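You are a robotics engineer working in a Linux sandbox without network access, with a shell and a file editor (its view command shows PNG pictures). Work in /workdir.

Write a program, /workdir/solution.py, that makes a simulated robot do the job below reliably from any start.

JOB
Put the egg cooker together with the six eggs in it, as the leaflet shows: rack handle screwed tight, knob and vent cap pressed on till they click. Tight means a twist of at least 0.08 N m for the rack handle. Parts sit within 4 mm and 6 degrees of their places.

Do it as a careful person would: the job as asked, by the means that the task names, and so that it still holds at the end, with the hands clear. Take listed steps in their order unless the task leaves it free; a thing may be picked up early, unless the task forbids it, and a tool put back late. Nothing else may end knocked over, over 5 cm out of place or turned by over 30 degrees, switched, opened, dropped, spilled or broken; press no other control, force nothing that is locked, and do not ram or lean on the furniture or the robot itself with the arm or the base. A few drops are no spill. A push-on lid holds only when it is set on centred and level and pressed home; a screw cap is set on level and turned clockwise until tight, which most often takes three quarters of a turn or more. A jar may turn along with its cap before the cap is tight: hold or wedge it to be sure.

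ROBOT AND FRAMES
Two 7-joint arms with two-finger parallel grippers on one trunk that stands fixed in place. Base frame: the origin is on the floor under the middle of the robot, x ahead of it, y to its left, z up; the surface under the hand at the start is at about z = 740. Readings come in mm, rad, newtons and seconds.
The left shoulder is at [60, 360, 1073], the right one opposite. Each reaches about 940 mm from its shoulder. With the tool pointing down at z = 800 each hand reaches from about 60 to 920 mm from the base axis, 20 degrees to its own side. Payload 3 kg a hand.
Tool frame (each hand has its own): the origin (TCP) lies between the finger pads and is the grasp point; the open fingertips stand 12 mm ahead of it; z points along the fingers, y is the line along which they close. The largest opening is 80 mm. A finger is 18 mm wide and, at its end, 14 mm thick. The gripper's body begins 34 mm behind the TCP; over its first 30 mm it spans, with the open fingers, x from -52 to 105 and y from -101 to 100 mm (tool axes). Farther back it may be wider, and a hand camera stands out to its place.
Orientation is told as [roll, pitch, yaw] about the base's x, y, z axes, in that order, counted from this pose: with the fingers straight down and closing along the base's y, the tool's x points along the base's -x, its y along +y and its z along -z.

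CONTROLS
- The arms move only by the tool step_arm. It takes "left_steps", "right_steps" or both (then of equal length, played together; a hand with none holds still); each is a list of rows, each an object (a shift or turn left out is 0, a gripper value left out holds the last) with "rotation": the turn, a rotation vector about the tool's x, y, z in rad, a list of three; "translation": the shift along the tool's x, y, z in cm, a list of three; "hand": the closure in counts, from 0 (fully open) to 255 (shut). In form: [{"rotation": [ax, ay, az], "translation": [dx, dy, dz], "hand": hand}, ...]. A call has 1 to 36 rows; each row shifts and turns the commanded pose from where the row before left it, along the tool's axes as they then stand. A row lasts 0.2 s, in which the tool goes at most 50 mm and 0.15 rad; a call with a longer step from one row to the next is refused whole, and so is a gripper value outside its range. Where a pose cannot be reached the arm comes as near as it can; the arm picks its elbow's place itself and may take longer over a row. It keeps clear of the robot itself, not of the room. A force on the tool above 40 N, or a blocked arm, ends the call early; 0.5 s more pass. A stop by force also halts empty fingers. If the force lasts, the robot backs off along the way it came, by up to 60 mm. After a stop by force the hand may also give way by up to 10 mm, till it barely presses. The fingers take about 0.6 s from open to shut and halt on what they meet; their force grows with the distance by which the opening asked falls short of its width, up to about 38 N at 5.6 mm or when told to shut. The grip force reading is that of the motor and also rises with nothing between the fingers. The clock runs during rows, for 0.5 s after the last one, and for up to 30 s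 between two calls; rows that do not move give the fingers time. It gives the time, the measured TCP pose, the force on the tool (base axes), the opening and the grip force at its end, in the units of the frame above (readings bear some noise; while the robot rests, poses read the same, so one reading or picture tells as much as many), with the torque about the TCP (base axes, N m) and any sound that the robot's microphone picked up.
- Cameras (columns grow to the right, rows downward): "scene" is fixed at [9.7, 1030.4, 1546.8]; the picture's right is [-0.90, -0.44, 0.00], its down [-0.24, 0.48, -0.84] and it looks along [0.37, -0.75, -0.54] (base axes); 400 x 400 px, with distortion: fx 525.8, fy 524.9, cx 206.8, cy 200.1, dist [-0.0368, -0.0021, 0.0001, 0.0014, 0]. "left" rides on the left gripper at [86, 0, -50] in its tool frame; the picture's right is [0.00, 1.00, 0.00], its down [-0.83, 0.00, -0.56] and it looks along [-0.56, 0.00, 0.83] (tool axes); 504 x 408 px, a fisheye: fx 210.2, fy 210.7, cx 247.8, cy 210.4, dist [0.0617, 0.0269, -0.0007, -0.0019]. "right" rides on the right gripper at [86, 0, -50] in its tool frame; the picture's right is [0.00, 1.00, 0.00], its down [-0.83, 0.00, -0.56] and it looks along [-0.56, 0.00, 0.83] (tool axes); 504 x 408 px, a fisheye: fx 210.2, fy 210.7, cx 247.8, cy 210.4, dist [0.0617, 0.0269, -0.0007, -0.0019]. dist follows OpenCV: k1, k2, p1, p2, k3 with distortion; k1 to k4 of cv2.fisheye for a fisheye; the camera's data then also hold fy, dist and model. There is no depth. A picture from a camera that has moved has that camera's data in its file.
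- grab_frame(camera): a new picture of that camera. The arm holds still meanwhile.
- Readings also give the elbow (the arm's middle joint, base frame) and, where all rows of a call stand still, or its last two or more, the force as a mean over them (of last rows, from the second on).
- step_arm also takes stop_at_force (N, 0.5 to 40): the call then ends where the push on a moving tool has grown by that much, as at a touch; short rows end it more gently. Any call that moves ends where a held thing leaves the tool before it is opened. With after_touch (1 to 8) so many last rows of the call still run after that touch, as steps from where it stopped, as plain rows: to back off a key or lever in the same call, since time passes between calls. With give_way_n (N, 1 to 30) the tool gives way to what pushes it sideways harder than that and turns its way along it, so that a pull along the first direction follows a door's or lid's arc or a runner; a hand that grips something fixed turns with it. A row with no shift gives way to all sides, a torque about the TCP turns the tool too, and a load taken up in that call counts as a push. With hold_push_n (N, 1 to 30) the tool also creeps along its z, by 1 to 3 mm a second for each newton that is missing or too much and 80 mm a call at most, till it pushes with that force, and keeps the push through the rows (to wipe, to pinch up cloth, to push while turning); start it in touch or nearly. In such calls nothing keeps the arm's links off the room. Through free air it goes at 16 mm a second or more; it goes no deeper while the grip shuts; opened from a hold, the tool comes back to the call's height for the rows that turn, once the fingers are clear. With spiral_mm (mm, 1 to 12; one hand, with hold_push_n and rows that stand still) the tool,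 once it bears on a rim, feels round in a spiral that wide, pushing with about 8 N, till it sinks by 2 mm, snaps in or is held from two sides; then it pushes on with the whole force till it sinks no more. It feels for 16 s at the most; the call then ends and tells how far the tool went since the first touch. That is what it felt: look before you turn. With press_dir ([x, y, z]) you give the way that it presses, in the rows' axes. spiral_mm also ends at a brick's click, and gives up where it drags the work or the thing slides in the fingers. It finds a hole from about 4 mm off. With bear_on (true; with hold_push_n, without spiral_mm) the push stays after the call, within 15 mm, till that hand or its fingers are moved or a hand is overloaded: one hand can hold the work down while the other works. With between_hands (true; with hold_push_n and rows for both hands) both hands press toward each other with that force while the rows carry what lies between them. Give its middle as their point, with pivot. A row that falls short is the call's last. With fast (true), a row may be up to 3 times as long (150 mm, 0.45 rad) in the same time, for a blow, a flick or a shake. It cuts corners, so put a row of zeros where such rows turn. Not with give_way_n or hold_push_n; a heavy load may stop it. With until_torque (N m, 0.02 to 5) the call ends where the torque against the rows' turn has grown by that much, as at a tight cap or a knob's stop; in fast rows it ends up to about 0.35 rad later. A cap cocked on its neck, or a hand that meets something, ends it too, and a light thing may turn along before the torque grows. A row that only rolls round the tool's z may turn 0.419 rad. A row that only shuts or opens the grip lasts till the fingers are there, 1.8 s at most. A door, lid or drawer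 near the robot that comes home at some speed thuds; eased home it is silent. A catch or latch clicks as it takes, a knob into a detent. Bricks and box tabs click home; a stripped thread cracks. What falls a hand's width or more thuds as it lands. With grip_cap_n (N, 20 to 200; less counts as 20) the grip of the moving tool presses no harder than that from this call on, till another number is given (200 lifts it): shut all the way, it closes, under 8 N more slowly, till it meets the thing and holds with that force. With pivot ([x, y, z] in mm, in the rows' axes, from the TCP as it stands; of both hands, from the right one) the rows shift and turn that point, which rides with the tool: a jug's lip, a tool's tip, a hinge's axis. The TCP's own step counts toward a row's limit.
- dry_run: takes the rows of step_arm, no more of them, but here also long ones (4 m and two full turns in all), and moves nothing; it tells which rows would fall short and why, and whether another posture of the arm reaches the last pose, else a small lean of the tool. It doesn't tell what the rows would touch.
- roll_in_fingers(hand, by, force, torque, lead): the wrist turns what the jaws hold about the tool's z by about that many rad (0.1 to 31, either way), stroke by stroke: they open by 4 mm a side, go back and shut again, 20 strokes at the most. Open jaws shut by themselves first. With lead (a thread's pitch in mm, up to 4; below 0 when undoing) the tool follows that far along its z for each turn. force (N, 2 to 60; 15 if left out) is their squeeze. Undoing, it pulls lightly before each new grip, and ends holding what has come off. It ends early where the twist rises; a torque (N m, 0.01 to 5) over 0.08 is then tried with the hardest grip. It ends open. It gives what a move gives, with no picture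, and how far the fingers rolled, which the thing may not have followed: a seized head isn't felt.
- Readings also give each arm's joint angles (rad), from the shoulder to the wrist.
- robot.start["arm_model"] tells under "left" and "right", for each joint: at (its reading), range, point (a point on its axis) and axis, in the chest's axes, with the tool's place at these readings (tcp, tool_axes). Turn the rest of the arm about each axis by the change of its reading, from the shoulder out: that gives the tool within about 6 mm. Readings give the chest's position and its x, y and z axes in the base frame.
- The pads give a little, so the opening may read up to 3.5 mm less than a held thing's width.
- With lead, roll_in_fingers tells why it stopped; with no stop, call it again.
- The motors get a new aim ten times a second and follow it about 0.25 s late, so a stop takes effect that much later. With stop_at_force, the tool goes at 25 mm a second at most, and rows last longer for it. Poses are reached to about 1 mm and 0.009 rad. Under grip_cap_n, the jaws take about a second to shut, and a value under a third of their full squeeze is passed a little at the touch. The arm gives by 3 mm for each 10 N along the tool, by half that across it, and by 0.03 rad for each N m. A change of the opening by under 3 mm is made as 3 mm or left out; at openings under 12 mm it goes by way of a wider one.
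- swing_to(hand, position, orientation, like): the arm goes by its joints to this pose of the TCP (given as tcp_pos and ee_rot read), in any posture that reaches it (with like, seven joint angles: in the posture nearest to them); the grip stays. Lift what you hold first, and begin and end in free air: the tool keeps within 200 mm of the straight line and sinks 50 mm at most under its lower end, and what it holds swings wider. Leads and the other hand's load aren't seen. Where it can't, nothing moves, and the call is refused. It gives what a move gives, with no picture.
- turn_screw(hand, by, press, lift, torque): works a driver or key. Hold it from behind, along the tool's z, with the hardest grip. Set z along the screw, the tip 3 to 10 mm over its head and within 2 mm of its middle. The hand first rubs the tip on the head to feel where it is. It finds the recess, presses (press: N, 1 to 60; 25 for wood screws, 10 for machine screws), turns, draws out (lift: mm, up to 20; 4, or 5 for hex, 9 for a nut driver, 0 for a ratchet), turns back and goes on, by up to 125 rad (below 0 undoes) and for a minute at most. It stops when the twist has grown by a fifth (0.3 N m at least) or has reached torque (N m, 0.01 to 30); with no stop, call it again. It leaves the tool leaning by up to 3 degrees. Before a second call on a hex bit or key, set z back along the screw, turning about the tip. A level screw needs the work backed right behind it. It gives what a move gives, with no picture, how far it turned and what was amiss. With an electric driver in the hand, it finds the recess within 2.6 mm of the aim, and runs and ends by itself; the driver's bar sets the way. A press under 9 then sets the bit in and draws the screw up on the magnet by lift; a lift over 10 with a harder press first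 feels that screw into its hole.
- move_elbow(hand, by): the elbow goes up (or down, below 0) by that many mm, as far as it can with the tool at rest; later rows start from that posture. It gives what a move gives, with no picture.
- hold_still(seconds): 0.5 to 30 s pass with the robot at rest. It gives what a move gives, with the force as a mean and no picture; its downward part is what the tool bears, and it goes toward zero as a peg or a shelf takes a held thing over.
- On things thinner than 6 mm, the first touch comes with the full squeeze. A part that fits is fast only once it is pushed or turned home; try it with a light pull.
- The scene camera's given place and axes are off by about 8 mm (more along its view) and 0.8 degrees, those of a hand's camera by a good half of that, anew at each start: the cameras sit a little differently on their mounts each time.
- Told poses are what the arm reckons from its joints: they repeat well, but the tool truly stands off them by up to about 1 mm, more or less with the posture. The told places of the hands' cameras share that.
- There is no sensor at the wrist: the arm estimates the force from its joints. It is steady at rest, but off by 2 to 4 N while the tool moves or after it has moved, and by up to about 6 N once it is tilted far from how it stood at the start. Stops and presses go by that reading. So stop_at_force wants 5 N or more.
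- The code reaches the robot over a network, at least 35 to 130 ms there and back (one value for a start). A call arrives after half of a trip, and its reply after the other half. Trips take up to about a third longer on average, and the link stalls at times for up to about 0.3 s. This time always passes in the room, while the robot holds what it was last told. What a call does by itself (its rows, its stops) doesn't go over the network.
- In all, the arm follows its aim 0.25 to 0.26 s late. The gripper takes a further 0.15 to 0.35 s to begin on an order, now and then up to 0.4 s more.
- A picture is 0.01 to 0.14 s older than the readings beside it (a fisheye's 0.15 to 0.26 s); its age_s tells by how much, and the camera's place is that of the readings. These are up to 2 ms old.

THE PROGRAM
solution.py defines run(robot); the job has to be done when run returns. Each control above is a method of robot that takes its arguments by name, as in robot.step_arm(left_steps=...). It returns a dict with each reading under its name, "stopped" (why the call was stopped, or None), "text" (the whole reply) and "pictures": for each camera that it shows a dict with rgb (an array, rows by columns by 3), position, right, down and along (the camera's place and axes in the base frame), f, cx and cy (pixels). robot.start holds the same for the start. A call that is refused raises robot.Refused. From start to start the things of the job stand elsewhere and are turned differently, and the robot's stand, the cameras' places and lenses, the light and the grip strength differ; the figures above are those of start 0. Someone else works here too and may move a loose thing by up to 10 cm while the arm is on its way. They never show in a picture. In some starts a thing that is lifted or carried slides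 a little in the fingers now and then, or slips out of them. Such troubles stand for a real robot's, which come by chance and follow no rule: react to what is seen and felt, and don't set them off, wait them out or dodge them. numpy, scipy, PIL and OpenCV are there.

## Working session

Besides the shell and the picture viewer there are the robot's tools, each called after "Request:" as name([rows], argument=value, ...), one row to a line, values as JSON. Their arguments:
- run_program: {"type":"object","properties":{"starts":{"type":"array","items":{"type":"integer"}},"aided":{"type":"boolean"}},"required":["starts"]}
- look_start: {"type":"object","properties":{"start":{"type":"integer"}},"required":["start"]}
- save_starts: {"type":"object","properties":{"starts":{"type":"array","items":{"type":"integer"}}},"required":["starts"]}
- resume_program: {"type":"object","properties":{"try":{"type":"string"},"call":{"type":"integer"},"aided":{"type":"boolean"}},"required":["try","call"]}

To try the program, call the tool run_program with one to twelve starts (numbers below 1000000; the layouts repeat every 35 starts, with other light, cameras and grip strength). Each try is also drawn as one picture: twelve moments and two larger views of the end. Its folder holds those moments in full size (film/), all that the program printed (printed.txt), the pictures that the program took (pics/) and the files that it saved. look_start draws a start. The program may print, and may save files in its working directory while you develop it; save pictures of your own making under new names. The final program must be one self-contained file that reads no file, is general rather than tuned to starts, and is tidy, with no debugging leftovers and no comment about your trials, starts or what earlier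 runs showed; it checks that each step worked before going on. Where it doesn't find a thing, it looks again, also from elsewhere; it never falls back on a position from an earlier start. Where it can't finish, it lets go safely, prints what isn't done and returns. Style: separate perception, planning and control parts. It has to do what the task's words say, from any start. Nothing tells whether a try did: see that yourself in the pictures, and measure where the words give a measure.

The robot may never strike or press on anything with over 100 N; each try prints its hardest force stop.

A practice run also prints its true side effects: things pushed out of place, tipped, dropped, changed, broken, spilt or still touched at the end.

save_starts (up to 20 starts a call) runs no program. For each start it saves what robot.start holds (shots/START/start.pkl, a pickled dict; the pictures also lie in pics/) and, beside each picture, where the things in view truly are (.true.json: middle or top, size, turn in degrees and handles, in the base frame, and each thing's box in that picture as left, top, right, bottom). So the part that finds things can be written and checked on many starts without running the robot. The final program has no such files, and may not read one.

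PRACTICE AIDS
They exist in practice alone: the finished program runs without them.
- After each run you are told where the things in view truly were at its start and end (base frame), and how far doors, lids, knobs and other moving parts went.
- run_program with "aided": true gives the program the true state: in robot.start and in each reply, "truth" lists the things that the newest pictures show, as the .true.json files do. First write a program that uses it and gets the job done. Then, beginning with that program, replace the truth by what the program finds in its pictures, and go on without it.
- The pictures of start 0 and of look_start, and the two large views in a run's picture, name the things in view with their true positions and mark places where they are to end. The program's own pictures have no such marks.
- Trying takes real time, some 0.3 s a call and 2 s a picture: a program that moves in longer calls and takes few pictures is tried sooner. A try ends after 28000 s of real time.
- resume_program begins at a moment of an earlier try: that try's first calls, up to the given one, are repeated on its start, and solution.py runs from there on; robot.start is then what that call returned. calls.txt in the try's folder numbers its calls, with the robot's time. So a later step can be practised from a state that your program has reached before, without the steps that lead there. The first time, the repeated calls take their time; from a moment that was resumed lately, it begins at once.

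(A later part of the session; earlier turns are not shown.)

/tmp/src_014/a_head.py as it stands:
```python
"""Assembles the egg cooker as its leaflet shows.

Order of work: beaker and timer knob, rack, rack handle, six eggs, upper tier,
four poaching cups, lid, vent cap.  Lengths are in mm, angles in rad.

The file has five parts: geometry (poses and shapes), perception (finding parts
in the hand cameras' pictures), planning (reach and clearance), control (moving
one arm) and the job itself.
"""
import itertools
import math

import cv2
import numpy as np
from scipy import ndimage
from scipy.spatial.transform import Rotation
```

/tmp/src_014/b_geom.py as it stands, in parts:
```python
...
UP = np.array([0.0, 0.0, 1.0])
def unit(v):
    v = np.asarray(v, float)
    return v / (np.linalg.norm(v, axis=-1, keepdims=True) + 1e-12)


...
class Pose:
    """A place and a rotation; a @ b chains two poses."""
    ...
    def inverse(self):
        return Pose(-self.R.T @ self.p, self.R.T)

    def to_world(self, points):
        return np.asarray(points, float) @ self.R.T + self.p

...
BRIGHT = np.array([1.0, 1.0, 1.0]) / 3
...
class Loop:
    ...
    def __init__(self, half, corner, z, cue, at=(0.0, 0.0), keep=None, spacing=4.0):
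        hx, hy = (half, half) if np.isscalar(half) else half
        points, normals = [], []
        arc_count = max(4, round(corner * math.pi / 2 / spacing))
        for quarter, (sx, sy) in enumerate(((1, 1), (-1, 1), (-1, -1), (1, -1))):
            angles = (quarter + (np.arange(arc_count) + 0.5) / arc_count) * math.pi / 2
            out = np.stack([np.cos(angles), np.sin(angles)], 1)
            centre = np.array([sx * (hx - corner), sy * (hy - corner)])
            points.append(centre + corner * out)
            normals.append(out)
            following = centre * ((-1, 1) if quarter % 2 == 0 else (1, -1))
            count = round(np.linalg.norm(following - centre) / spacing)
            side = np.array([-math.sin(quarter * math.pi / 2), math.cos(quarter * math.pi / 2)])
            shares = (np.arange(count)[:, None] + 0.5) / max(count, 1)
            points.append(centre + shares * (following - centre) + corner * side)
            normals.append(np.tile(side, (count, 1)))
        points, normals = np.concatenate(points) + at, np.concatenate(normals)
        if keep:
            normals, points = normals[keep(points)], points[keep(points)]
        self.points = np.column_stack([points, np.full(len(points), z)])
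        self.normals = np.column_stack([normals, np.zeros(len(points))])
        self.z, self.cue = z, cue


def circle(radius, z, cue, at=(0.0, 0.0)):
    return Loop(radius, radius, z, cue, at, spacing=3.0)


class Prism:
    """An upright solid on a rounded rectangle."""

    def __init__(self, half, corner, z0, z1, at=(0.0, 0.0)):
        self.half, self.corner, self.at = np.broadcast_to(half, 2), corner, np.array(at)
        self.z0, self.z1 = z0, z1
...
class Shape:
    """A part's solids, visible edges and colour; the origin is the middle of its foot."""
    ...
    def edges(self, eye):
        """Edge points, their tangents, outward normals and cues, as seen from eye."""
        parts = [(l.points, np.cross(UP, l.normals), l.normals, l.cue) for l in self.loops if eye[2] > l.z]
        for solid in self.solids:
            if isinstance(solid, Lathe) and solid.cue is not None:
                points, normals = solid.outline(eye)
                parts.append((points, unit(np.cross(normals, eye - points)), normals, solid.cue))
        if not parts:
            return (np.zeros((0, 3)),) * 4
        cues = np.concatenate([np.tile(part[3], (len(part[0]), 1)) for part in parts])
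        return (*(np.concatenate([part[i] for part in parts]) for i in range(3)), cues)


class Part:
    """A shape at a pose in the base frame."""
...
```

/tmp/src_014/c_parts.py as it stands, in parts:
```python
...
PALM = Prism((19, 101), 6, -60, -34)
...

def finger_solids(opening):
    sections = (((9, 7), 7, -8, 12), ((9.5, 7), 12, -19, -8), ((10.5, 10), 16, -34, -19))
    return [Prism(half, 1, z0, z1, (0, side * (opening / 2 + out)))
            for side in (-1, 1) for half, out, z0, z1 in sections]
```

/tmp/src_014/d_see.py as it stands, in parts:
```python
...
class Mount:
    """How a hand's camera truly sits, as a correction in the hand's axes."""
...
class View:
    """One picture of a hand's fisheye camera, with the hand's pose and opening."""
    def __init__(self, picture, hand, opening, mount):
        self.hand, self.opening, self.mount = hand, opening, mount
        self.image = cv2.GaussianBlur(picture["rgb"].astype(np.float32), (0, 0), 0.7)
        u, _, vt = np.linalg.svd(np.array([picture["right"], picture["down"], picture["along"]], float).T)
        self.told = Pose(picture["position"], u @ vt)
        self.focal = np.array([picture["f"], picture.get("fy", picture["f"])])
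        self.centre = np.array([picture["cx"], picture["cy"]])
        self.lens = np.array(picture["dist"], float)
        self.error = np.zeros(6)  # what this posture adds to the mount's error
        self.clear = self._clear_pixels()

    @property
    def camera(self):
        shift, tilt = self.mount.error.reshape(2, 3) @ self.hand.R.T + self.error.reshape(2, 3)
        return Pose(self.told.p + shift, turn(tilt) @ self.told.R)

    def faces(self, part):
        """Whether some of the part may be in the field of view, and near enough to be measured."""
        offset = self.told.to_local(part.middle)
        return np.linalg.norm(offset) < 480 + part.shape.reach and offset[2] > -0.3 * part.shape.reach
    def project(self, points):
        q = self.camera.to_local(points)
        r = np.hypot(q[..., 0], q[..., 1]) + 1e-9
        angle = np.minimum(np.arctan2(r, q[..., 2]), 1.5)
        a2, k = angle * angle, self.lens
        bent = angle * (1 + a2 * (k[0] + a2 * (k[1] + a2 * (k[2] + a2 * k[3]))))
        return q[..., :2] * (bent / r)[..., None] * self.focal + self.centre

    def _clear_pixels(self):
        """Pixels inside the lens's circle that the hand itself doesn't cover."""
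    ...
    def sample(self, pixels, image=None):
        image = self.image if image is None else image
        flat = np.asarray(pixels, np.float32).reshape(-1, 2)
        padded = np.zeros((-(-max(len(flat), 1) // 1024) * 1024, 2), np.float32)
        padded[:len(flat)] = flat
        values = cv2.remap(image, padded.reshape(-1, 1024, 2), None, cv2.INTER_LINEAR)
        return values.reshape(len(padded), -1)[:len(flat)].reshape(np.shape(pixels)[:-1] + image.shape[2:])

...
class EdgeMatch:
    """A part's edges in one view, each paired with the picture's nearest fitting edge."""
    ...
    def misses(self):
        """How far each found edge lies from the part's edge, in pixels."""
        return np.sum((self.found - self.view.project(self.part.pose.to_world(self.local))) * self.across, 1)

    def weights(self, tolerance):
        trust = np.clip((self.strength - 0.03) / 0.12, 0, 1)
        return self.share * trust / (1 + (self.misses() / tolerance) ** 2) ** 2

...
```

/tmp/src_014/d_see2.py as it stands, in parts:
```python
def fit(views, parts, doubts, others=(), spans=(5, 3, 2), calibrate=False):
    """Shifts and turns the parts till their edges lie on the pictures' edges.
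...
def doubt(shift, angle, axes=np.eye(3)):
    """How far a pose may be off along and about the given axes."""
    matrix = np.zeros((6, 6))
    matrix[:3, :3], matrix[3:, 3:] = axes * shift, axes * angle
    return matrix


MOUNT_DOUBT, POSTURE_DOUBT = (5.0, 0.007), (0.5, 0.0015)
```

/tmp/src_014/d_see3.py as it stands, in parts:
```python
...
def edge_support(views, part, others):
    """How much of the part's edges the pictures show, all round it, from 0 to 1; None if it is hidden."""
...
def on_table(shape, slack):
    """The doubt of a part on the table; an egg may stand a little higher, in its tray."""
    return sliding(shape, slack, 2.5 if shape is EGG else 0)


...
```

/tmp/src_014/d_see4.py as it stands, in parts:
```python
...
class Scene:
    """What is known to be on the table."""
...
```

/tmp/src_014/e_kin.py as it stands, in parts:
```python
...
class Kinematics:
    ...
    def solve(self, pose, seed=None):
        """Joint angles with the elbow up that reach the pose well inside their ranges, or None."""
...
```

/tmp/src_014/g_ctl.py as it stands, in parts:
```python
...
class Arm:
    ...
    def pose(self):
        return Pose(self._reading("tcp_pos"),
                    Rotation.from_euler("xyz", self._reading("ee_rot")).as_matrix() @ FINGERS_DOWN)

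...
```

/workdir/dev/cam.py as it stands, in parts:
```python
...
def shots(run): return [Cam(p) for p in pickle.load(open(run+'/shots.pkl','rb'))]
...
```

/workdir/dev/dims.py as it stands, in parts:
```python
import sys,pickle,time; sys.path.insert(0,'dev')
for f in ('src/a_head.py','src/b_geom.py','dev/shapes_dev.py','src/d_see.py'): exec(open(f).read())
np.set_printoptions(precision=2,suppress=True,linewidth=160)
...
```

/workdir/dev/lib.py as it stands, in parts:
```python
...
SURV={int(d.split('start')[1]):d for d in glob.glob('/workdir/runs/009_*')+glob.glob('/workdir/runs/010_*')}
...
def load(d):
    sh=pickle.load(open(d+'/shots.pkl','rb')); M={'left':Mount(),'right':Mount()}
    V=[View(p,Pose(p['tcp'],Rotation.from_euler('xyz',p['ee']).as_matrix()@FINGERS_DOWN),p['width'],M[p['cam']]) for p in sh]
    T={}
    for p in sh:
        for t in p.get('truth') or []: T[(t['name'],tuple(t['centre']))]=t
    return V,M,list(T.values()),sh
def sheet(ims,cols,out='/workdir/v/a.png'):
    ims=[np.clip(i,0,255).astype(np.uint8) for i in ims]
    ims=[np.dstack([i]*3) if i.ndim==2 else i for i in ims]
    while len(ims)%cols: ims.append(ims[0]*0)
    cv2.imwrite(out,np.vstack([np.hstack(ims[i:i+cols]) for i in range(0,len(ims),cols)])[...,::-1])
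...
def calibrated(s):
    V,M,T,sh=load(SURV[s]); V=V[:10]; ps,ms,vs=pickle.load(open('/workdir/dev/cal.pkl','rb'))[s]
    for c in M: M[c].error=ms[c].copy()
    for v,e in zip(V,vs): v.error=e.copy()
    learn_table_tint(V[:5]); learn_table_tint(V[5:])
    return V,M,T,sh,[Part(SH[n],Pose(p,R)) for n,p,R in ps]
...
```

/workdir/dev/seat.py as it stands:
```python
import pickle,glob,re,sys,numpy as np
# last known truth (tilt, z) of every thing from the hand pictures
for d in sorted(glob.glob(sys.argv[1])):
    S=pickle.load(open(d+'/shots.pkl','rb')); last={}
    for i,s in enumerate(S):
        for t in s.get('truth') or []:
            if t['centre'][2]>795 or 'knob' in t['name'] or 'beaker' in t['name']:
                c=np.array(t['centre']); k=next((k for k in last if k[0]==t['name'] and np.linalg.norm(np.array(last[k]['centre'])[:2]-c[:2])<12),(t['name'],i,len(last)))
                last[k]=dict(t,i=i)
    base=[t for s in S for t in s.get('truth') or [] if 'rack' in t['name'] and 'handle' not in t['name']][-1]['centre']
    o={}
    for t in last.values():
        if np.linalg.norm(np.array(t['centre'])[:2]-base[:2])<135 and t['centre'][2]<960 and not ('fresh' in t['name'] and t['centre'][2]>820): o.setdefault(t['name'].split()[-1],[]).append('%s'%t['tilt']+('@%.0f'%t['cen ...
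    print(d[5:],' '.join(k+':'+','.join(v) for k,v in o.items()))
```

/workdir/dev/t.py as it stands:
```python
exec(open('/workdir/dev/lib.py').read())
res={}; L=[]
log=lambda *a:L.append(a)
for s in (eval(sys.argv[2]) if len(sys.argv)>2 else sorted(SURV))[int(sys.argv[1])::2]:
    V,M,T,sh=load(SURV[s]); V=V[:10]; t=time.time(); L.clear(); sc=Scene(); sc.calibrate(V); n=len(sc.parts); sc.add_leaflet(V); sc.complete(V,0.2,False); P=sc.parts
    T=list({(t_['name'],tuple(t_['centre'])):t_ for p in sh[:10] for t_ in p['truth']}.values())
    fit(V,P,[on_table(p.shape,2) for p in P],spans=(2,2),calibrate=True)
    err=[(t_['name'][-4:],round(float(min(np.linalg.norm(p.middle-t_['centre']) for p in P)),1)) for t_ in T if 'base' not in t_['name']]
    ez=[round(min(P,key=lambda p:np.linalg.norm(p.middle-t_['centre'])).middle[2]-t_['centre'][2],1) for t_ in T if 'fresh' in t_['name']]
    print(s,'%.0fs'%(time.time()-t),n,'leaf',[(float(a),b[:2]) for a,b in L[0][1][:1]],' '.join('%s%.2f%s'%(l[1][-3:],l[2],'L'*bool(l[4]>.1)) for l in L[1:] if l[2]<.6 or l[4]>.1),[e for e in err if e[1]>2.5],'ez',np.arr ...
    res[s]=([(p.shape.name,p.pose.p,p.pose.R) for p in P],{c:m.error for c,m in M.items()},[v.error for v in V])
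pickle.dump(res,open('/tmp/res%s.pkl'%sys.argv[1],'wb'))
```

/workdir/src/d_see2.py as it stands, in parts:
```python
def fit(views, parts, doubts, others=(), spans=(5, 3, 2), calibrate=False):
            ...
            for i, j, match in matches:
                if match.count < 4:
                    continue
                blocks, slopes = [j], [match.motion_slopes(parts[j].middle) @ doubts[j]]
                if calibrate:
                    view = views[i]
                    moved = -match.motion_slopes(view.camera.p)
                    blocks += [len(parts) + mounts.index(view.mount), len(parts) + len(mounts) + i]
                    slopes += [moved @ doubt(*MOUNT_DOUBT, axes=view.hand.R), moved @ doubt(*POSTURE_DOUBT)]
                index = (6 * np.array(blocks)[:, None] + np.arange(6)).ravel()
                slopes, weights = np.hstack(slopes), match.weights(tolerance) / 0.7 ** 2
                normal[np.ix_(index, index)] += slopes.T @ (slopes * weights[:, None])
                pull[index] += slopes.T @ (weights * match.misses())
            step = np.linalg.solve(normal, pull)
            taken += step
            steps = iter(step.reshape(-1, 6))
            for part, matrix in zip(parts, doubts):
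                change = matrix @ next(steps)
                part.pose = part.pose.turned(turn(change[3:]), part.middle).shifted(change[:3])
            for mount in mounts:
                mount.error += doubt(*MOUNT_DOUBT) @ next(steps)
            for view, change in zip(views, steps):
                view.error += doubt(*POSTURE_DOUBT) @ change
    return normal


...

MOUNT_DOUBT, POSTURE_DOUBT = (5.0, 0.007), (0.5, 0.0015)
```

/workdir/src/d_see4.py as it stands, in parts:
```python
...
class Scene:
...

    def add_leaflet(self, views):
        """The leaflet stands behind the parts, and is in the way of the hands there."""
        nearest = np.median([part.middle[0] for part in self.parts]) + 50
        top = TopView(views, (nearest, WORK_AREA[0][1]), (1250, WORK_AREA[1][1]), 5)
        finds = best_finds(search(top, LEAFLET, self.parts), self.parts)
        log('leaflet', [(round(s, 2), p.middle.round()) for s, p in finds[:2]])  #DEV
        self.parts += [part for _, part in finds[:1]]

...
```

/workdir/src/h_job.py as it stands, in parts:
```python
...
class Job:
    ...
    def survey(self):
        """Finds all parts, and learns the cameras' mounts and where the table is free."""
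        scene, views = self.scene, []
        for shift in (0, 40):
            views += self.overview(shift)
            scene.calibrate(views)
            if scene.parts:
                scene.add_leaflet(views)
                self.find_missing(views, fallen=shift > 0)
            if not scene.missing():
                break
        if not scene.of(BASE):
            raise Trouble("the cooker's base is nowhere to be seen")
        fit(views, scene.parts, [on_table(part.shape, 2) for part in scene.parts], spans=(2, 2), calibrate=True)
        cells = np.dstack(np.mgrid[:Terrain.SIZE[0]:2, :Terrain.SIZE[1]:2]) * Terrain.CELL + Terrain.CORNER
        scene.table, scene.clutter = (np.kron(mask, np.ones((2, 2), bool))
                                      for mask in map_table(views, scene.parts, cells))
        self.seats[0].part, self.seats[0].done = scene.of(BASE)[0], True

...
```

View /workdir/v/a.png

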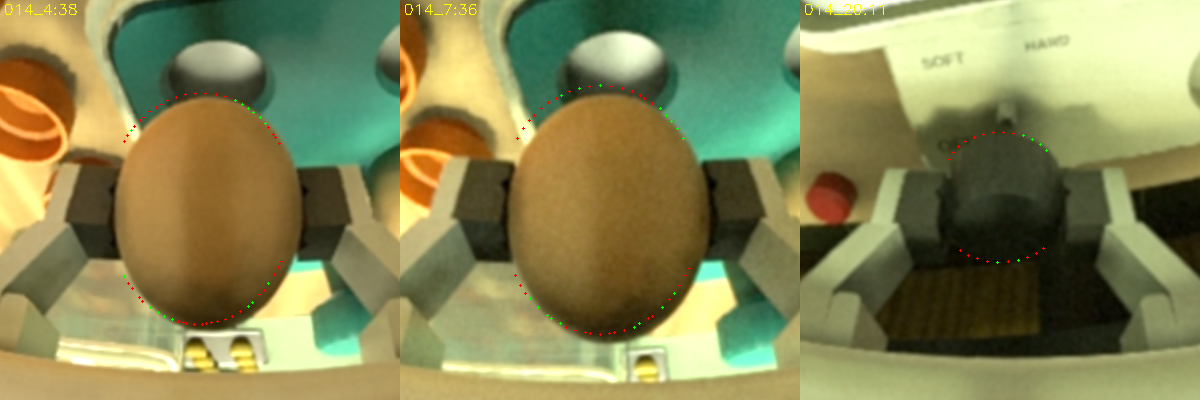

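```bash
cd /workdir; export OMP_NUM_THREADS=1
python3 - <<'E'
import pickle
c=pickle.load(open('dev/cal.pkl','rb'))
for f in '01': c.update(pickle.load(open(f'/tmp/res{f}.pkl','rb')))
pickle.dump(c,open('dev/cal.pkl','wb'))
E
cat dev/eggs.py; python3 dev/seat.py 'runs/01[34]_*' | cut -c1-200; python3 -c "
import pickle
S=pickle.load(open('runs/014_start7/shots.pkl','rb')); print([t for t in S[36]['truth'] if 'fresh' in t['name']][:3])"
```

```text
import pickle,glob,re,sys,numpy as np
for d in sorted(glob.glob(sys.argv[1])):
    S=pickle.load(open(d+'/shots.pkl','rb')); L=open(d+'/log.txt').read().split('> plan ')
    for b in L:
        if not b.startswith('egg seat') or 'SEATED' not in b: continue
        b=b[:b.index('SEATED')+70]
        sh=[int(x) for x in re.findall(r'shot (\d+)',b)]; tl=[l for l in b.split('\n') if 'stop_at_force\': 5' in l][-1]; o=[]
        for i in sh[:3]:
            T=[t for t in S[i]['truth'] if 'fresh' in t['name']]; t=min(T,key=lambda t:np.linalg.norm(np.array(t['centre'])-S[i]['tcp'])); o.append(t['tilt'])
        pos=lambda l:np.array(eval(re.search(r' t[\d.]+ (\[.*?\])',l).group(1)))
        ls=b.split('\n'); k=ls.index(tl); pre=next(l for l in ls[k::-1] if 'step' in l and 'stop_at' not in l)
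        print(d[-7:],o,'lean',re.findall(r'\]\), (\d+),',ls[0]),'inhand',re.findall(r'locate egg \S+ (\[.*\])',b)[1].replace('  ',' '),'rack',re.findall(r'locate rack \S+ (\[.*?\])',b)[-1],'drift',(pos(tl)-pos(pre))[:2].round(1),'touch',re.findall(r'> +touch (.*)',b)[-1],re.search(r'F \[.*?\]',tl).group(0))
013_start0 beaker:0 rack:0 handle:0@843 egg:1,2,1,4,3,1 tier:0 cup:0,0,0,0 lid:0
013_start1 beaker:0 rack:0 handle:0@843 egg:2,1,3,2,1,2 tier:0 cup:0,0,0,0 lid:0
013_start11 beaker:0,0 rack:0 handle:0@843 egg:0,3,2,2,2,1 tier:0 cup:0,0,0,0 lid:0
013_start19 beaker:0 rack:0 handle:0@843 egg:3,3,4,5,1,3 tier:0 cup:0,0,0,0 lid:0
013_start6 beaker:0 rack:0 handle:0@843 egg:2,0,2,4,2,1 tier:0 cup:0,0,0,0 lid:0
014_start15 beaker:0 rack:0 handle:0@843 egg:2,0,1,0,0,1 tier:0 cup:0,0,0,0 lid:0
014_start16 
014_start17 beaker:0 rack:0 handle:0@843 egg:0,1,1,1,1,1 tier:0 cup:0,0,0,0 lid:0
014_start18 beaker:0 rack:0 handle:0@843 egg:0,1,2,0,1
014_start20 beaker:0 rack:0 handle:0@843 egg:1,2,2,4,3,3 tier:0 cup:0,0,0,0 lid:0
014_start21 beaker:0 rack:0 handle:0@843 egg:0,1,1,1,0,1 tier:0 cup:0,0,0
014_start22 
014_start23 beaker:0 rack:0 handle:0@843 egg:1,0,16,1,11,1 tier:0 cup:0,0,0,0 lid:0
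014_start3 beaker:0 rack:0 handle:0@843 egg:2,5,1,2,1,1 tier:0 cup:0,0,0,0 lid:0
014_start4 beaker:0 rack:0 handle:0@843 egg:1,1
014_start7 beaker:0 rack:0 handle:0@843 egg:6,3,15,0,15,1 tier:0
014_start8 beaker:0 rack:0 handle:0@843 egg:1,2,1,3,3,7 tier:0 cup:0,0,0,0 lid:0
[{'name': 'fresh egg', 'centre': [617.0, -23.0, 846.0], 'size': [43.0, 43.0, 56.0], 'yaw': -47.0, 'tilt': 1, 'foot_top_z': [818.0, 874.0]}, {'name': 'fresh egg', 'centre': [613.0, 43.0, 813.0], 'size': [43.0, 43.0, 56.0], 'yaw': -132.0, 'tilt': 5, 'foot_top_z': [783.0, 844.0]}, {'name': 'fresh egg', 'centre': [499.0, -247.0, 772.0], 'size': [43.0, 43.0, 56.0], 'yaw': -98.0, 'tilt': 0, 'foot_top_z': [744.0, 800.0]}]
```

```bash
cd /workdir; export OMP_NUM_THREADS=1; python3 dev/eggs.py 'runs/01[34]_*' 2>&1 | sed "s/\['//; s/', '/,/; s/'\]//; s/ F .*//" | awk '{print}' | cut -c1-150 | grep -E "start(19|7|23|8|20|17)|art(19|7|23|8|20|17)"
```

```text
start19 [0, 0, 3] lean 10,10 inhand [ 0.4 -0.7 0.3] [ 0.8 2.3 -0.1] rack [-0.9 -0.4 -0.1] drift [-0.7 -0.1] touch 0.1
start19 [0, 1, 3] lean 10,10 inhand [1. 0.6 1. ] [-0.1 2.7 -0.1] rack [0.9 0.4 0.1] drift [1.  0.8] touch -0.7
start19 [0, 1, 4] lean 0,0 inhand [-0.1 0.2 1.4] [-4.  0.1 0.3] rack [-0.7  0.4  0.1] drift [0.  1.5] touch 0.2
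start19 [0, 0, 4] lean 0,0 inhand [-0.1 -0.5 1.5] [-4.2 -0.2 0.1] rack [-0.  -0.2 -0.4] drift [-0.3  0.6] touch -0.0
start19 [0, 1, 1] lean 0,0 inhand [-0.2 -2.4 -0.2] [-0.4 0.2 -0. ] rack [-1.1 -2.  -1.2] drift [ 0.8 -0.9] touch -0.1
start19 [83, 3, 3] lean 17,70 inhand [ 1.7 -0.4 0. ] [-0.  0.4 -0.1] rack [2.2 1.8 0.1] drift [-0.1 -0.5] touch -1.5
start17 [0, 1, 0] lean 10,10 inhand [ 1.1 0.9 -1.1] [-0.1 -0.1 0. ] rack [ 0.2  0.4 -0.5] drift [1.  0.9] touch -1.0
start17 [0, 1, 0] lean 10,10 inhand [-0.9 -0.1 1.1] [-0.5 -0.3 -0.1] rack [-0.5 -0.1 -0.1] drift [-1.1 -0.1] touch -0.0
start17 [0, 1, 0] lean 0,0 inhand [0.9 1. 0.9] [ 0.1 0.4 -0. ] rack [ 0.4 -0.6  0.2] drift [-0.1 -0.3] touch -0.2
start17 [0, 1, 1] lean 0,0 inhand [1.4 0.1 0.8] [ 0.4 -0.9 0. ] rack [ 0.2  0.1 -0.2] drift [ 0.7 -0.8] touch -0.3
start17 [0, 2, 1] lean 0,0 inhand [ 1.1 -1.8 0.1] [ 0.4 -2.1 0. ] rack [-0.3  0.8  0.5] drift [ 0.7 -0.9] touch -0.6
start17 [0, 1, 1] lean 0,0 inhand [-1.5 1.2 0.6] [-0.1 -0.5 -0. ] rack [-2.   0.6  0.9] drift [-0.2  0.6] touch -0.1
start20 [0, 1, 0] lean 10,10 inhand [-1.8 0.  1. ] [ 0.6 -0.4 0.1] rack [-2.1 -0.6  0.7] drift [-0.4  0.2] touch 0.5
start20 [0, 0, 1] lean 10,10 inhand [ 1.2 1.2 -0.1] [-1.5 0.3 0.1] rack [1.6 1.  0.1] drift [0.6 0.6] touch -0.4
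start20 [0, 1, 4] lean 0,0 inhand [ 0.3 4. -2. ] [ 0.6 3.7 -0. ] rack [-1.3  0.1 -0.1] drift [0.1 1.4] touch -1.2
start20 [0, 1, 4] lean 0,0 inhand [-0.5 1.5 0.4] [ 0. -2.5 0. ] rack [-0.2 -0.5 -0.2] drift [ 1.  -0.5] touch 0.3
start20 [0, 1, 2] lean 0,0 inhand [-1.2 1.  1. ] [ 0.1 -0.4 -0. ] rack [-0.1 -1.4  0.7] drift [-0.1  0.8] touch -0.1
start20 [0, 1, 3] lean 0,0 inhand [-0.2 2.3 -0.2] [0.1 0.3 0. ] rack [ 0.2 -1.  -0.5] drift [-0.1  0.2] touch 1.6
start23 [0, 1, 1] lean 20,20 inhand [ 1. -0.4 -0.3] [-0.5 0.3 0.1] rack [0.3 0.8 0.1] drift [0.  0.1] touch -0.8
start23 [0, 1, 0] lean 20,20 inhand [ 1.2 0.1 -0.1] [ 0.8 -0.3 0.2] rack [-0.7  0.   0.7] drift [ 1.4 -0.2] touch -0.5
start23 [18, 19, 19] lean 0,0 inhand [-0.6 2.7 -0.8] [-0.8 -3.8 0. ] rack [-1.7 -1.2  1. ] drift [ 0.4 -0.4] touch -1.9
start23 [0, 2, 1] lean 10,10 inhand [-0.9 1.1 0.8] [-0.9 -1.4 -0.2] rack [-0.3 -0.8 -0.4] drift [0.  0.5] touch 1.8
start23 [0, 2, 11] lean 0,0 inhand [-1.1 1.  0.5] [ 0.2 -2.  0. ] rack [-0.7  0.7 -0.2] drift [-0.4 -0.4] touch 0.4
start23 [0, 0, 1] lean 0,0 inhand [-1.1 0.7 1.1] [-0.3 -0.7 -0. ] rack [-1.   0.2  0.2] drift [0.8 0.6] touch -0.2
_start7 [0, 3, 5] lean 10,10 inhand [ 0.4 0.2 -1. ] [ 1.4 0. -0.1] rack [-2.1  2.   2.2] drift [-0.7 -0.8] touch -0.6
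_start7 [0, 1, 3] lean 10,10 inhand [-1.8 0.2 0.1] [-0.8 0.4 -0.1] rack [-0.7 -2.5 -1.1] drift [-1.   0.7] touch 0.1
_start7 [15, 15, 16] lean 0,0 inhand [-0.6 -1.8 -0.4] [-0.2 -1.4 0. ] rack [-1.  -0.4  0.3] drift [0.6 1.1] touch 0.5
_start7 [0, 1, 0] lean 10,10 inhand [-0.6 2.1 0.7] [0.1 0.2 0. ] rack [-0.9 -1.3 -0.1] drift [1.5 1.9] touch -0.6
_start7 [0, 0, 16] lean 0,0 inhand [-0.9 1.7 -1. ] [ 0. 5. -0.] rack [-0.1  0.7 -0.2] drift [0.6 0.7] touch -0.2
_start7 [0, 1, 1] lean 10,10 inhand [0.2 1.6 0.9] [-0.1 0.1 -0. ] rack [0.5 1.8 0.1] drift [ 1.  -0.9] touch 0.1
_start8 [0, 1, 1] lean 20,20 inhand [ 1.1 -0.8 -0. ] [1.2 0.7 0.3] rack [-0.2 -1.  -0.9] drift [-0.6 -0.3] touch -0.1
_start8 [0, 0, 1] lean 10,10 inhand [ 1.4 1.5 -0.2] [-1.1 -0.2 0.1] rack [-1.6  1.7  1.3] drift [ 1.8 -0.4] touch -1.2
_start8 [0, 0, 1] lean 0,0 inhand [-1.2 2.  0.3] [-0.2 -1.3 0. ] rack [-0.8 -0.1 -0.2] drift [0.2 0.9] touch -0.8
_start8 [0, 1, 3] lean 0,0 inhand [-1.8 1.  0.6] [ 0.5 -1.5 -0. ] rack [-0.3 -1.1 -1.1] drift [0.6 0.8] touch 1.5
_start8 [0, 1, 4] lean 0,0 inhand [-1.3 2.  0.2] [-0.4 2.4 0. ] rack [ 0.6 -0.5  1.5] drift [0.6 1. ] touch -0.2
_start8 [0, 0, 8] lean 0,0 inhand [-0.2 2.  0.1] [0.7 1.8 0. ] rack [ 0.3 -0.2  0.3] drift [0.8 0.4] touch 1.3
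```

```bash
cd /workdir; export OMP_NUM_THREADS=1; cat > dev/f1.py <<'E'
exec(open('/workdir/dev/lib.py').read())
ims=[]
for s,i in ((7,0),(8,2),(20,7),(23,5)):
    V,M,T,sh,P=calibrated(s); v=V[i]
    for side in (-1,1):
        c=v.project(v.hand.to_world([0,side*50,-6])); half=50;k=3
        Mx=np.float32([[k,0,k*(half-c[0])],[0,k,k*(half-c[1])]])
        im=cv2.warpAffine(sh[i]['rgb'],Mx,(2*half*k,2*half*k),flags=cv2.INTER_CUBIC); im=(255*(im/255.)**0.6).astype(np.uint8).copy()
        for x in (-9,9):
            for y in (0,14):
                for z in (12,-8):
                    q=v.project(v.hand.to_world([x,side*(v.opening/2+y),z])); cv2.circle(im,tuple(np.round((q-c+half)*k).astype(int)),2,(0,255,0) if x>0 else (255,0,0),-1)
        ims.append(im)
sheet(ims,4)
E
python3 dev/f1.py
```

```text
(no output)
```

View /workdir/v/a.png

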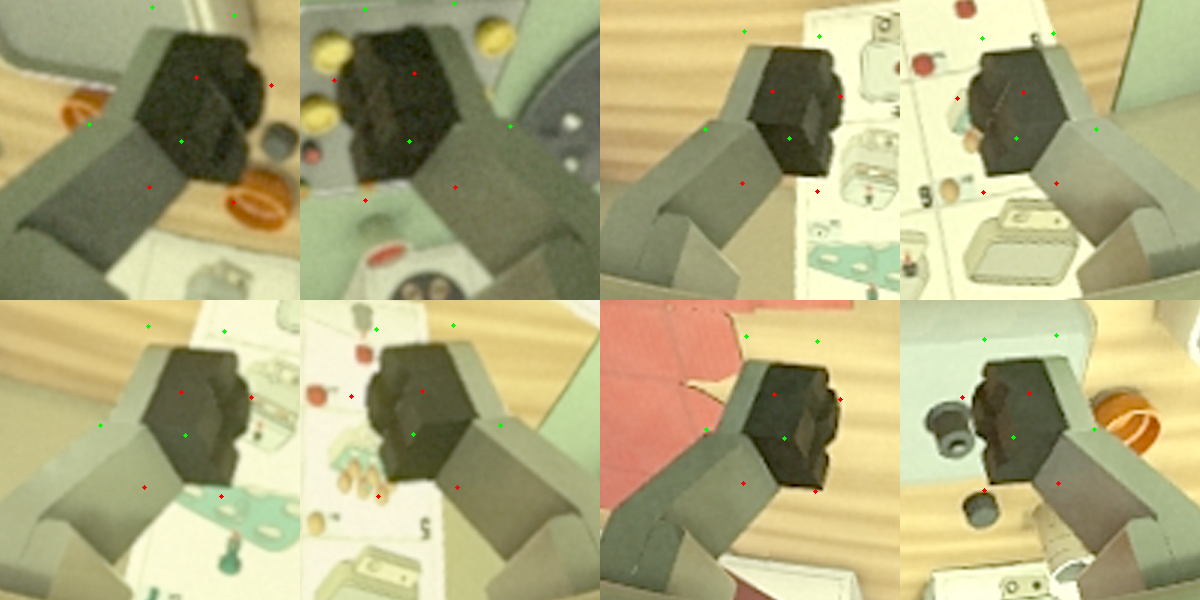

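```bash
cd /workdir; export OMP_NUM_THREADS=1; cat > dev/f2.py <<'E'
exec(open('/workdir/dev/lib.py').read())
# mean rectified picture of the fingers on planes x=9 and z=-8
import copy
C={}
for s in range(24):
    V,M,T,sh,P=calibrated(s)
    for c,vs in (('left',V[:5]),('right',V[5:])):
        o=[]
        for v in vs:
            w=copy.copy(v); w.told=v.hand.inverse()@v.told; w.hand=Pose(); w.error=np.zeros(6); w.clear=np.ones_like(v.clear); o.append(w)
        C[s,c]=[dict(image=w.image.astype(np.float16),told=(w.told.p,w.told.R),focal=w.focal,centre=w.centre,lens=w.lens,opening=w.opening,err=w.mount.error.copy()) for w in o]
pickle.dump(C,open('/tmp/fing.pkl','wb'))
print(np.array([v[0]['err'] for v in C.values()]).mean(0)*[1,1,1,1e3,1e3,1e3],np.array([v[0]['err'] for v in C.values()]).std(0)*[1,1,1,1e3,1e3,1e3], {round(d['opening'],1) for v in C.values() for d in v})
E
python3 dev/f2.py
cat > dev/f3.py <<'E'
exec(open('/workdir/dev/lib.py').read())
C=pickle.load(open('/tmp/fing.pkl','rb'))
def mk(ds):
    m=Mount(); m.error=ds[0]['err'].copy(); o=[]
    for d in ds:
        v=View.__new__(View); v.image=d['image'].astype(np.float32); v.told=Pose(*d['told']); v.focal,v.centre,v.lens,v.opening=d['focal'],d['centre'],d['lens'],d['opening']; v.hand=Pose(); v.mount=m; v.error=np.zeros(6); v.clear=np.ones(v.image.shape[:2],np.float32); o.append(v)
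    return o
VS={k:mk(ds) for k,ds in C.items()}
def rect(v,side,plane):
    a,b=np.mgrid[20:-30:-0.1,30:80:0.1]
    P=np.dstack([np.full(a.shape,9.),side*b,a]) if plane=='x' else np.dstack([a+5,side*b,np.full(a.shape,-8.)])
    return v.sample(v.project(P))
def mean_pic():
    ims=[]
    for plane in 'xz':
        im=np.mean([rect(vs[i],side,plane) for vs in VS.values() for side in (-1,1) for i in (0,2,4)],0); im=(255*(im/im.max())**0.7).astype(np.uint8).copy()
        im[::100]=(255,0,0); im[:,::100]=(255,0,0); ims.append(im)
    sheet(ims,2)
if __name__=='__main__': mean_pic()
E
python3 dev/f3.py
```

```text
[-0.35  0.87  0.82  1.08 -3.1  -0.06] [4.24 2.7  5.13 4.76 5.39 5.74] {80.2, 80.0, 80.1, 79.9}
```

View /workdir/v/a.png

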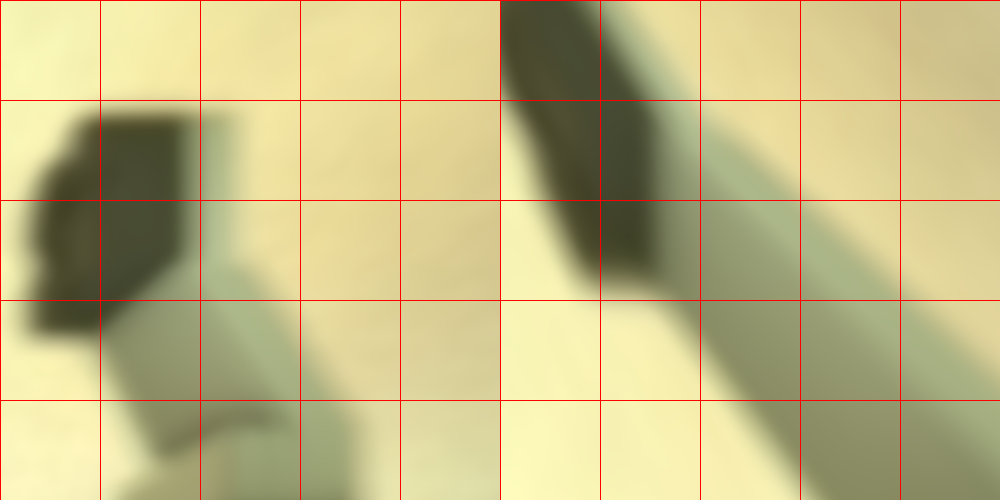

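```bash
cd /workdir; export OMP_NUM_THREADS=1; python3 - <<'E'
s=open('src/b_geom.py').read()
s=s.replace('''        self.normals = np.column_stack([normals, np.zeros(len(points))])
        self.z, self.cue = z, cue
''','''        self.normals = np.column_stack([normals, np.zeros(len(points))])
        self.tangents = np.cross(UP, self.normals)
        self.z, self.cue = z, cue


class Line:
    """A straight edge that shows from any side."""

    def __init__(self, start, end, outward, cue):
        self.points = np.linspace(start, end, 5)
        self.tangents, self.normals = (np.tile(unit(v), (5, 1)) for v in (np.subtract(end, start), outward))
        self.z, self.cue = -math.inf, cue
''')
s=s.replace("parts = [(l.points, np.cross(UP, l.normals), l.normals, l.cue) for l in self.loops if eye[2] > l.z]","parts = [(loop.points, loop.tangents, loop.normals, loop.cue) for loop in self.loops if eye[2] > loop.z]")
open('src/b_geom.py','w').write(s)
E
cat > dev/f4.py <<'E'
__name__='x'; exec(open('/workdir/dev/f3.py').read())
def pads(tip,side_y,rear,back):
    return Shape("pads",[PALM],[Line(np.multiply(a,(1,s,1)),np.multiply(b,(1,s,1)),np.multiply(o,(1,s,1)),-BRIGHT) for s in (-1,1) for a,b,o in (
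      ((9,41,tip),(9,47,tip),UP),((9,side_y,7),(9,side_y,-4),(0,1,0)),((7,side_y,rear),(-5,side_y,rear),(0,0,-1)),((back,41,rear),(back,47,rear),(-1,0,0)))])
par=np.array([8.7,48.5,-6,-7.2])
for it in range(3):
    S=pads(*par); R=[]; D=[]; sup=[]
    for k,vs in VS.items():
        p=Part(S,Pose()); m=vs[0].mount; e0=C[k][0]['err']; m.error=e0.copy()
        for v in vs: v.error=np.zeros(6)
        MOUNT_DOUBT=(2.0,0.002); POSTURE_DOUBT=(0.05,0.0001)
        fit(vs,[p],[np.zeros((6,6))],spans=(5,3,2),calibrate=True)
        ms=[EdgeMatch(v,p,[],2) for v in vs]; assert all(x.count==40 for x in ms),[x.count for x in ms]
        r=np.array([x.misses() for x in ms]).reshape(5,2,4,5); w=np.array([x.weights(1)+1e-6 for x in ms]).reshape(5,2,4,5)
        R.append((r*w).sum((0,1,3))/w.sum((0,1,3))); D.append(m.error-e0); sup.append(w.mean((0,1,3)))
    R,D=np.array(R),np.array(D); print('res',R.mean(0),R.std(0),'sup',np.mean(sup,0),np.min(sup,0),'shift',D.mean(0)[:3],D.std(0)[:3])
    J=[]; v=vs[0]; x=EdgeMatch(v,p,[],2)
    for i in range(4):
        q=par.copy(); q[i]+=0.1; y=EdgeMatch(v,Part(pads(*q),Pose()),[],2); J.append(np.sum((y.pixels-x.pixels)*x.across,1).reshape(2,4,5).mean((0,2))/0.1)
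    # residual as seen from the survey's mounts
    shift=-(x.slope@D.mean(0)[:3]).reshape(2,4,5).mean((0,2))
    par=par+np.linalg.solve(np.array(J).T,R.mean(0)+shift); print(par)
print(np.round(D[:,:3],1).reshape(24,6))
E
python3 dev/f4.py
```

```text
res [ 0.1   0.14 -0.29  0.45] [0.11 0.1  0.15 0.23] sup [0.54 0.48 0.46 0.36] [0.2  0.27 0.26 0.14] shift [-0.43 -0.75  0.14] [0.58 0.52 0.68]
[ 8.96 48.83 -5.59 -8.41]
res [ 0.06  0.11 -0.19  0.22] [0.1  0.08 0.08 0.11] sup [0.57 0.52 0.55 0.54] [0.32 0.3  0.27 0.38] shift [-0.07 -0.76  0.05] [0.58 0.55 0.7 ]
[ 9.   48.94 -5.4  -9.09]
res [ 0.02  0.06 -0.11  0.11] [0.1  0.07 0.06 0.08] sup [0.58 0.54 0.6  0.6 ] [0.36 0.3  0.32 0.41] shift [-0.   -0.77  0.03] [0.57 0.56 0.73]
[ 8.99 48.99 -5.32 -9.46]
[[-0.6  0.5 -1.  -0.2 -0.6  0.6]
 [-0.5 -0.2  0.4 -0.6 -1.1  1.3]
 [ 0.6  0.4 -0.4 -0.  -1.6  1.6]
 [-0.  -0.2 -0.1 -0.6 -0.8  0.2]
 [ 0.8 -0.9 -0.9 -0.3 -1.6  0.4]
 [ 0.9 -0.5 -0.4 -0.2 -1.2  0.2]
 [-0.4 -0.1 -1.2 -0.3 -1.2  0.3]
 [ 0.2 -0.3 -0.1 -0.3 -1.2  1.2]
 [ 0.2 -0.8 -0.6 -0.9 -1.5  0. ]
 [ 0.3 -0.5 -0.4  0.2 -1.5 -0.2]
 [ 0.8 -0.8  0.1 -0.3 -1.2  0.5]
 [ 0.5 -0.5 -0.9 -0.8 -1.1  0.9]
 [ 0.2 -0.7 -0.5 -0.3 -1.   1.2]
 [ 0.9 -1.3 -0.6 -0.1 -1.6 -0.5]
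 [ 1.  -0.7 -0.3 -0.9 -1.3  1.2]
 [-0.2 -0.7 -1.2 -0.4 -0.8  0.2]
 [ 1.7 -0.1 -0.4 -0.  -1.1  0.2]
 [ 0.2 -0.7 -0.3  0.  -1.3  0.6]
 [-0.1  0.5 -1.  -0.3 -1.   0.7]
 [-0.6  0.4 -0.7 -0.3 -0.6  1.3]
 [ 0.4 -0.5  0.  -0.5 -1.3  0.5]
 [-0.7 -0.5 -0.8 -0.3 -1.3  0.5]
 [ 0.6 -0.4 -0.6  0.7 -1.3 -0.4]
 [ 1.   0.1 -0.3 -0.5 -1.1  1.3]]
```

```bash
cd /workdir; export OMP_NUM_THREADS=1; python3 - <<'E'
def sub(f,a,b):
    s=open(f).read(); assert s.count(a)==1,(f,a,s.count(a)); open(f,'w').write(s.replace(a,b))
sub('src/a_head.py','import itertools','import copy\nimport itertools')
sub('src/c_parts.py','''

def finger_solids''','''# The edges of the dark pads of the fully open fingers, as the hand's camera sees them.
PADS = Shape("pads", [PALM], [Line(*np.multiply(line, (1, side, 1)), -BRIGHT) for side in (-1, 1) for line in (
    ((9, 41, 9), (9, 47, 9), (0, 0, 1)), ((9, 49, 7), (9, 49, -4), (0, 1, 0)),
    ((7, 49, -5.3), (-5, 49, -5.3), (0, 0, -1)), ((-9.5, 41, -5.3), (-9.5, 47, -5.3), (-1, 0, 0)))])


def finger_solids''')
sub('src/d_see.py','''        self.error = np.zeros(6)  # what this posture adds to the mount's error
        self.clear = self._clear_pixels()
''','''        self.error = np.zeros(6)  # what this posture adds to the mount's error
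        self.doubt = doubt(0.7, 0.0015)  # and how much that may be
        self.clear = self._clear_pixels()

    def of_hand(self):
        """The same picture in the tool's axes, for looking at the hand itself."""
        view = copy.copy(self)
        view.hand, view.told = Pose(), self.hand.inverse() @ self.told
        view.error, view.doubt, view.clear = np.zeros(6), doubt(0, 0), np.ones_like(self.clear)
        return view
''')
sub('src/d_see2.py','moved @ doubt(*POSTURE_DOUBT)]','moved @ view.doubt]')
sub('src/d_see2.py','view.error += doubt(*POSTURE_DOUBT) @ change','view.error += view.doubt @ change')
sub('src/d_see2.py','MOUNT_DOUBT, POSTURE_DOUBT = (5.0, 0.007), (0.5, 0.0015)','MOUNT_DOUBT = 5.0, 0.007')
sub('src/d_see4.py','''    def add_leaflet(self''','''    def refine(self, views):
        """Fits all parts and the cameras' mounts together; the pads tie each camera to its fingers."""
        fit(views + [view.of_hand() for view in views], self.parts + [Part(PADS, Pose())],
            [on_table(part.shape, 2) for part in self.parts] + [doubt(0, 0)], spans=(4, 3, 2, 2), calibrate=True)

    def add_leaflet(self''')
sub('src/h_job.py','''        fit(views, scene.parts, [on_table(part.shape, 2) for part in scene.parts], spans=(2, 2), calibrate=True)
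''','''        scene.refine(views)
''')
sub('dev/t.py',"fit(V,P,[on_table(p.shape,2) for p in P],spans=(2,2),calibrate=True)","sc.refine(V)")
E
cp dev/cal.pkl dev/cal_old.pkl
cat > dev/f5.py <<'E'
exec(open('/workdir/dev/lib.py').read())
res={}
for s in sorted(SURV)[int(sys.argv[1])::2]:
    V,M,T,sh,P=calibrated(s); sc=Scene(); sc.parts=P; e0={c:m.error.copy() for c,m in M.items()}
    T=list({(t_['name'],tuple(t_['centre'])):t_ for p in sh[:10] for t_ in p['truth']}.values())
    def err(): 
        E=np.array([min(P,key=lambda p:np.linalg.norm(p.middle-t_['centre'])).middle-t_['centre'] for t_ in T if 'base' not in t_['name']]); return np.sqrt((E**2).mean(0))
    a=err(); t=time.time(); sc.refine(V); t=time.time()-t
    pads=Part(PADS,Pose())
    print(s,'%.1fs'%t,a,err(),[(M[c].error-e0[c])*[1,1,1,1e3,1e3,1e3] for c in M][1].round(1),[round(edge_support([v.of_hand() for v in vs],pads,[]),2) for vs in (V[:5],V[5:])],np.abs([v.error[:3] for v in V]).max().round(1),flush=True)
    res[s]=([(p.shape.name,p.pose.p,p.pose.R) for p in P],{c:m.error for c,m in M.items()},[v.error for v in V])
pickle.dump(res,open('/tmp/res%s.pkl'%sys.argv[1],'wb'))
E
(python3 dev/f5.py 0 > /tmp/o0 2>&1 &) ; python3 dev/f5.py 1 > /tmp/o1 2>&1; sleep 8; cat /tmp/o0 /tmp/o1
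```

```text
0 3.3s [0.78 0.76 0.7 ] [0.75 0.83 0.74] [-0.2 -0.5  0.6 -1.3  0.1  1.2] [np.float64(0.69), np.float64(0.89)] 1.8
2 3.3s [1.14 0.97 1.07] [1.23 1.05 2.11] [ 0.1 -1.7  1.6 -2.  -0.3  0.2] [np.float64(0.7), np.float64(0.83)] 2.3
4 3.2s [0.74 0.81 0.64] [0.9  0.59 0.63] [-0.2 -1.7  0.5 -0.7  0.  -0.1] [np.float64(0.79), np.float64(0.89)] 2.2
6 2.9s [0.88 0.75 0.38] [0.88 1.08 0.4 ] [-0.2 -1.2  0.3 -2.6 -0.1  1.1] [np.float64(0.74), np.float64(0.89)] 1.9
8 3.2s [0.48 0.35 0.9 ] [0.83 0.5  0.94] [-0.9 -1.7 -0.  -0.2  0.4 -1.7] [np.float64(0.78), np.float64(0.82)] 1.7
10 3.1s [0.71 1.29 0.87] [0.72 1.31 0.87] [-0.2 -1.3  0.5 -0.6 -0.2 -0.7] [np.float64(0.79), np.float64(0.87)] 1.5
12 3.4s [0.53 0.48 0.9 ] [0.56 0.63 1.06] [-0.2 -0.9  1.2 -1.3 -0.   0.1] [np.float64(0.75), np.float64(0.77)] 1.8
14 3.4s [0.57 0.54 0.9 ] [0.78 0.63 0.96] [-0.8 -1.4  1.3 -1.   0.3 -1.2] [np.float64(0.75), np.float64(0.89)] 1.8
16 3.2s [0.84 0.9  1.18] [0.92 0.93 1.21] [-0.  -1.2  0.2 -0.4 -0.1 -0.3] [np.float64(0.75), np.float64(0.85)] 2.4
18 3.3s [0.54 1.15 0.5 ] [0.46 1.25 0.57] [-0.2 -0.9  0.7 -2.3 -0.3  1.5] [np.float64(0.68), np.float64(0.86)] 2.7
20 3.2s [0.44 0.45 0.61] [0.61 0.58 0.7 ] [-0.4 -1.4  0.4 -1.3 -0.2  0. ] [np.float64(0.81), np.float64(0.79)] 1.4
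22 3.0s [0.6  0.76 0.36] [0.62 0.54 0.39] [ 0.7 -1.3 -0.3 -0.9 -1.  -0.5] [np.float64(0.76), np.float64(0.83)] 1.8
1 3.0s [0.82 1.36 0.98] [1.   1.5  1.06] [-0.5 -1.1  1.3 -2.3  0.8  1.7] [np.float64(0.75), np.float64(0.84)] 1.9
3 3.4s [0.6  0.61 1.11] [0.77 0.77 1.11] [-0.5 -0.8  0.1 -1.1  0.1  0.5] [np.float64(0.75), np.float64(0.86)] 1.9
5 3.2s [0.63 0.49 0.64] [0.74 0.5  0.67] [-0.1 -1.3  0.2  0.  -0.3 -1.1] [np.float64(0.71), np.float64(0.9)] 1.6
7 3.3s [0.53 0.75 0.74] [0.54 0.89 0.85] [-0.3 -1.2  1.2 -1.1 -0.3 -0.5] [np.float64(0.73), np.float64(0.91)] 2.0
9 2.9s [1.18 0.44 0.72] [1.25 0.65 0.8 ] [ 0.3 -1.6 -0.2 -1.4 -0.5  0.1] [np.float64(0.73), np.float64(0.82)] 1.4
11 3.0s [0.97 0.68 0.6 ] [1.1  0.86 0.65] [-0.7 -1.3  0.8 -1.2  0.2 -0.6] [np.float64(0.82), np.float64(0.87)] 1.9
13 3.2s [0.83 1.12 0.6 ] [1.   0.71 0.56] [-0.1 -1.7 -0.4 -0.4 -0.3 -0.6] [np.float64(0.71), np.float64(0.87)] 1.8
15 3.0s [1.05 0.61 0.73] [1.04 0.52 0.72] [-0.3 -0.8  0.2 -0.5  0.   0.4] [np.float64(0.79), np.float64(0.89)] 1.4
17 3.2s [1.05 0.72 0.7 ] [1.13 1.05 0.75] [ 0.1 -1.4  0.6 -1.1 -0.1  0.2] [np.float64(0.73), np.float64(0.91)] 1.4
19 3.4s [0.75 1.43 1.95] [0.81 1.39 1.93] [-0.2 -0.5  1.3 -1.6  0.2  1.5] [np.float64(0.69), np.float64(0.89)] 1.7
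21 3.4s [0.71 0.43 0.94] [1.01 0.62 1.06] [-0.2 -1.3  0.4 -0.9  0.   0.1] [np.float64(0.65), np.float64(0.87)] 1.5
23 3.4s [0.73 0.86 0.57] [0.86 0.87 0.64] [-0.4 -1.2  1.3 -1.4 -0.2 -0.6] [np.float64(0.77), np.float64(0.88)] 1.7
```

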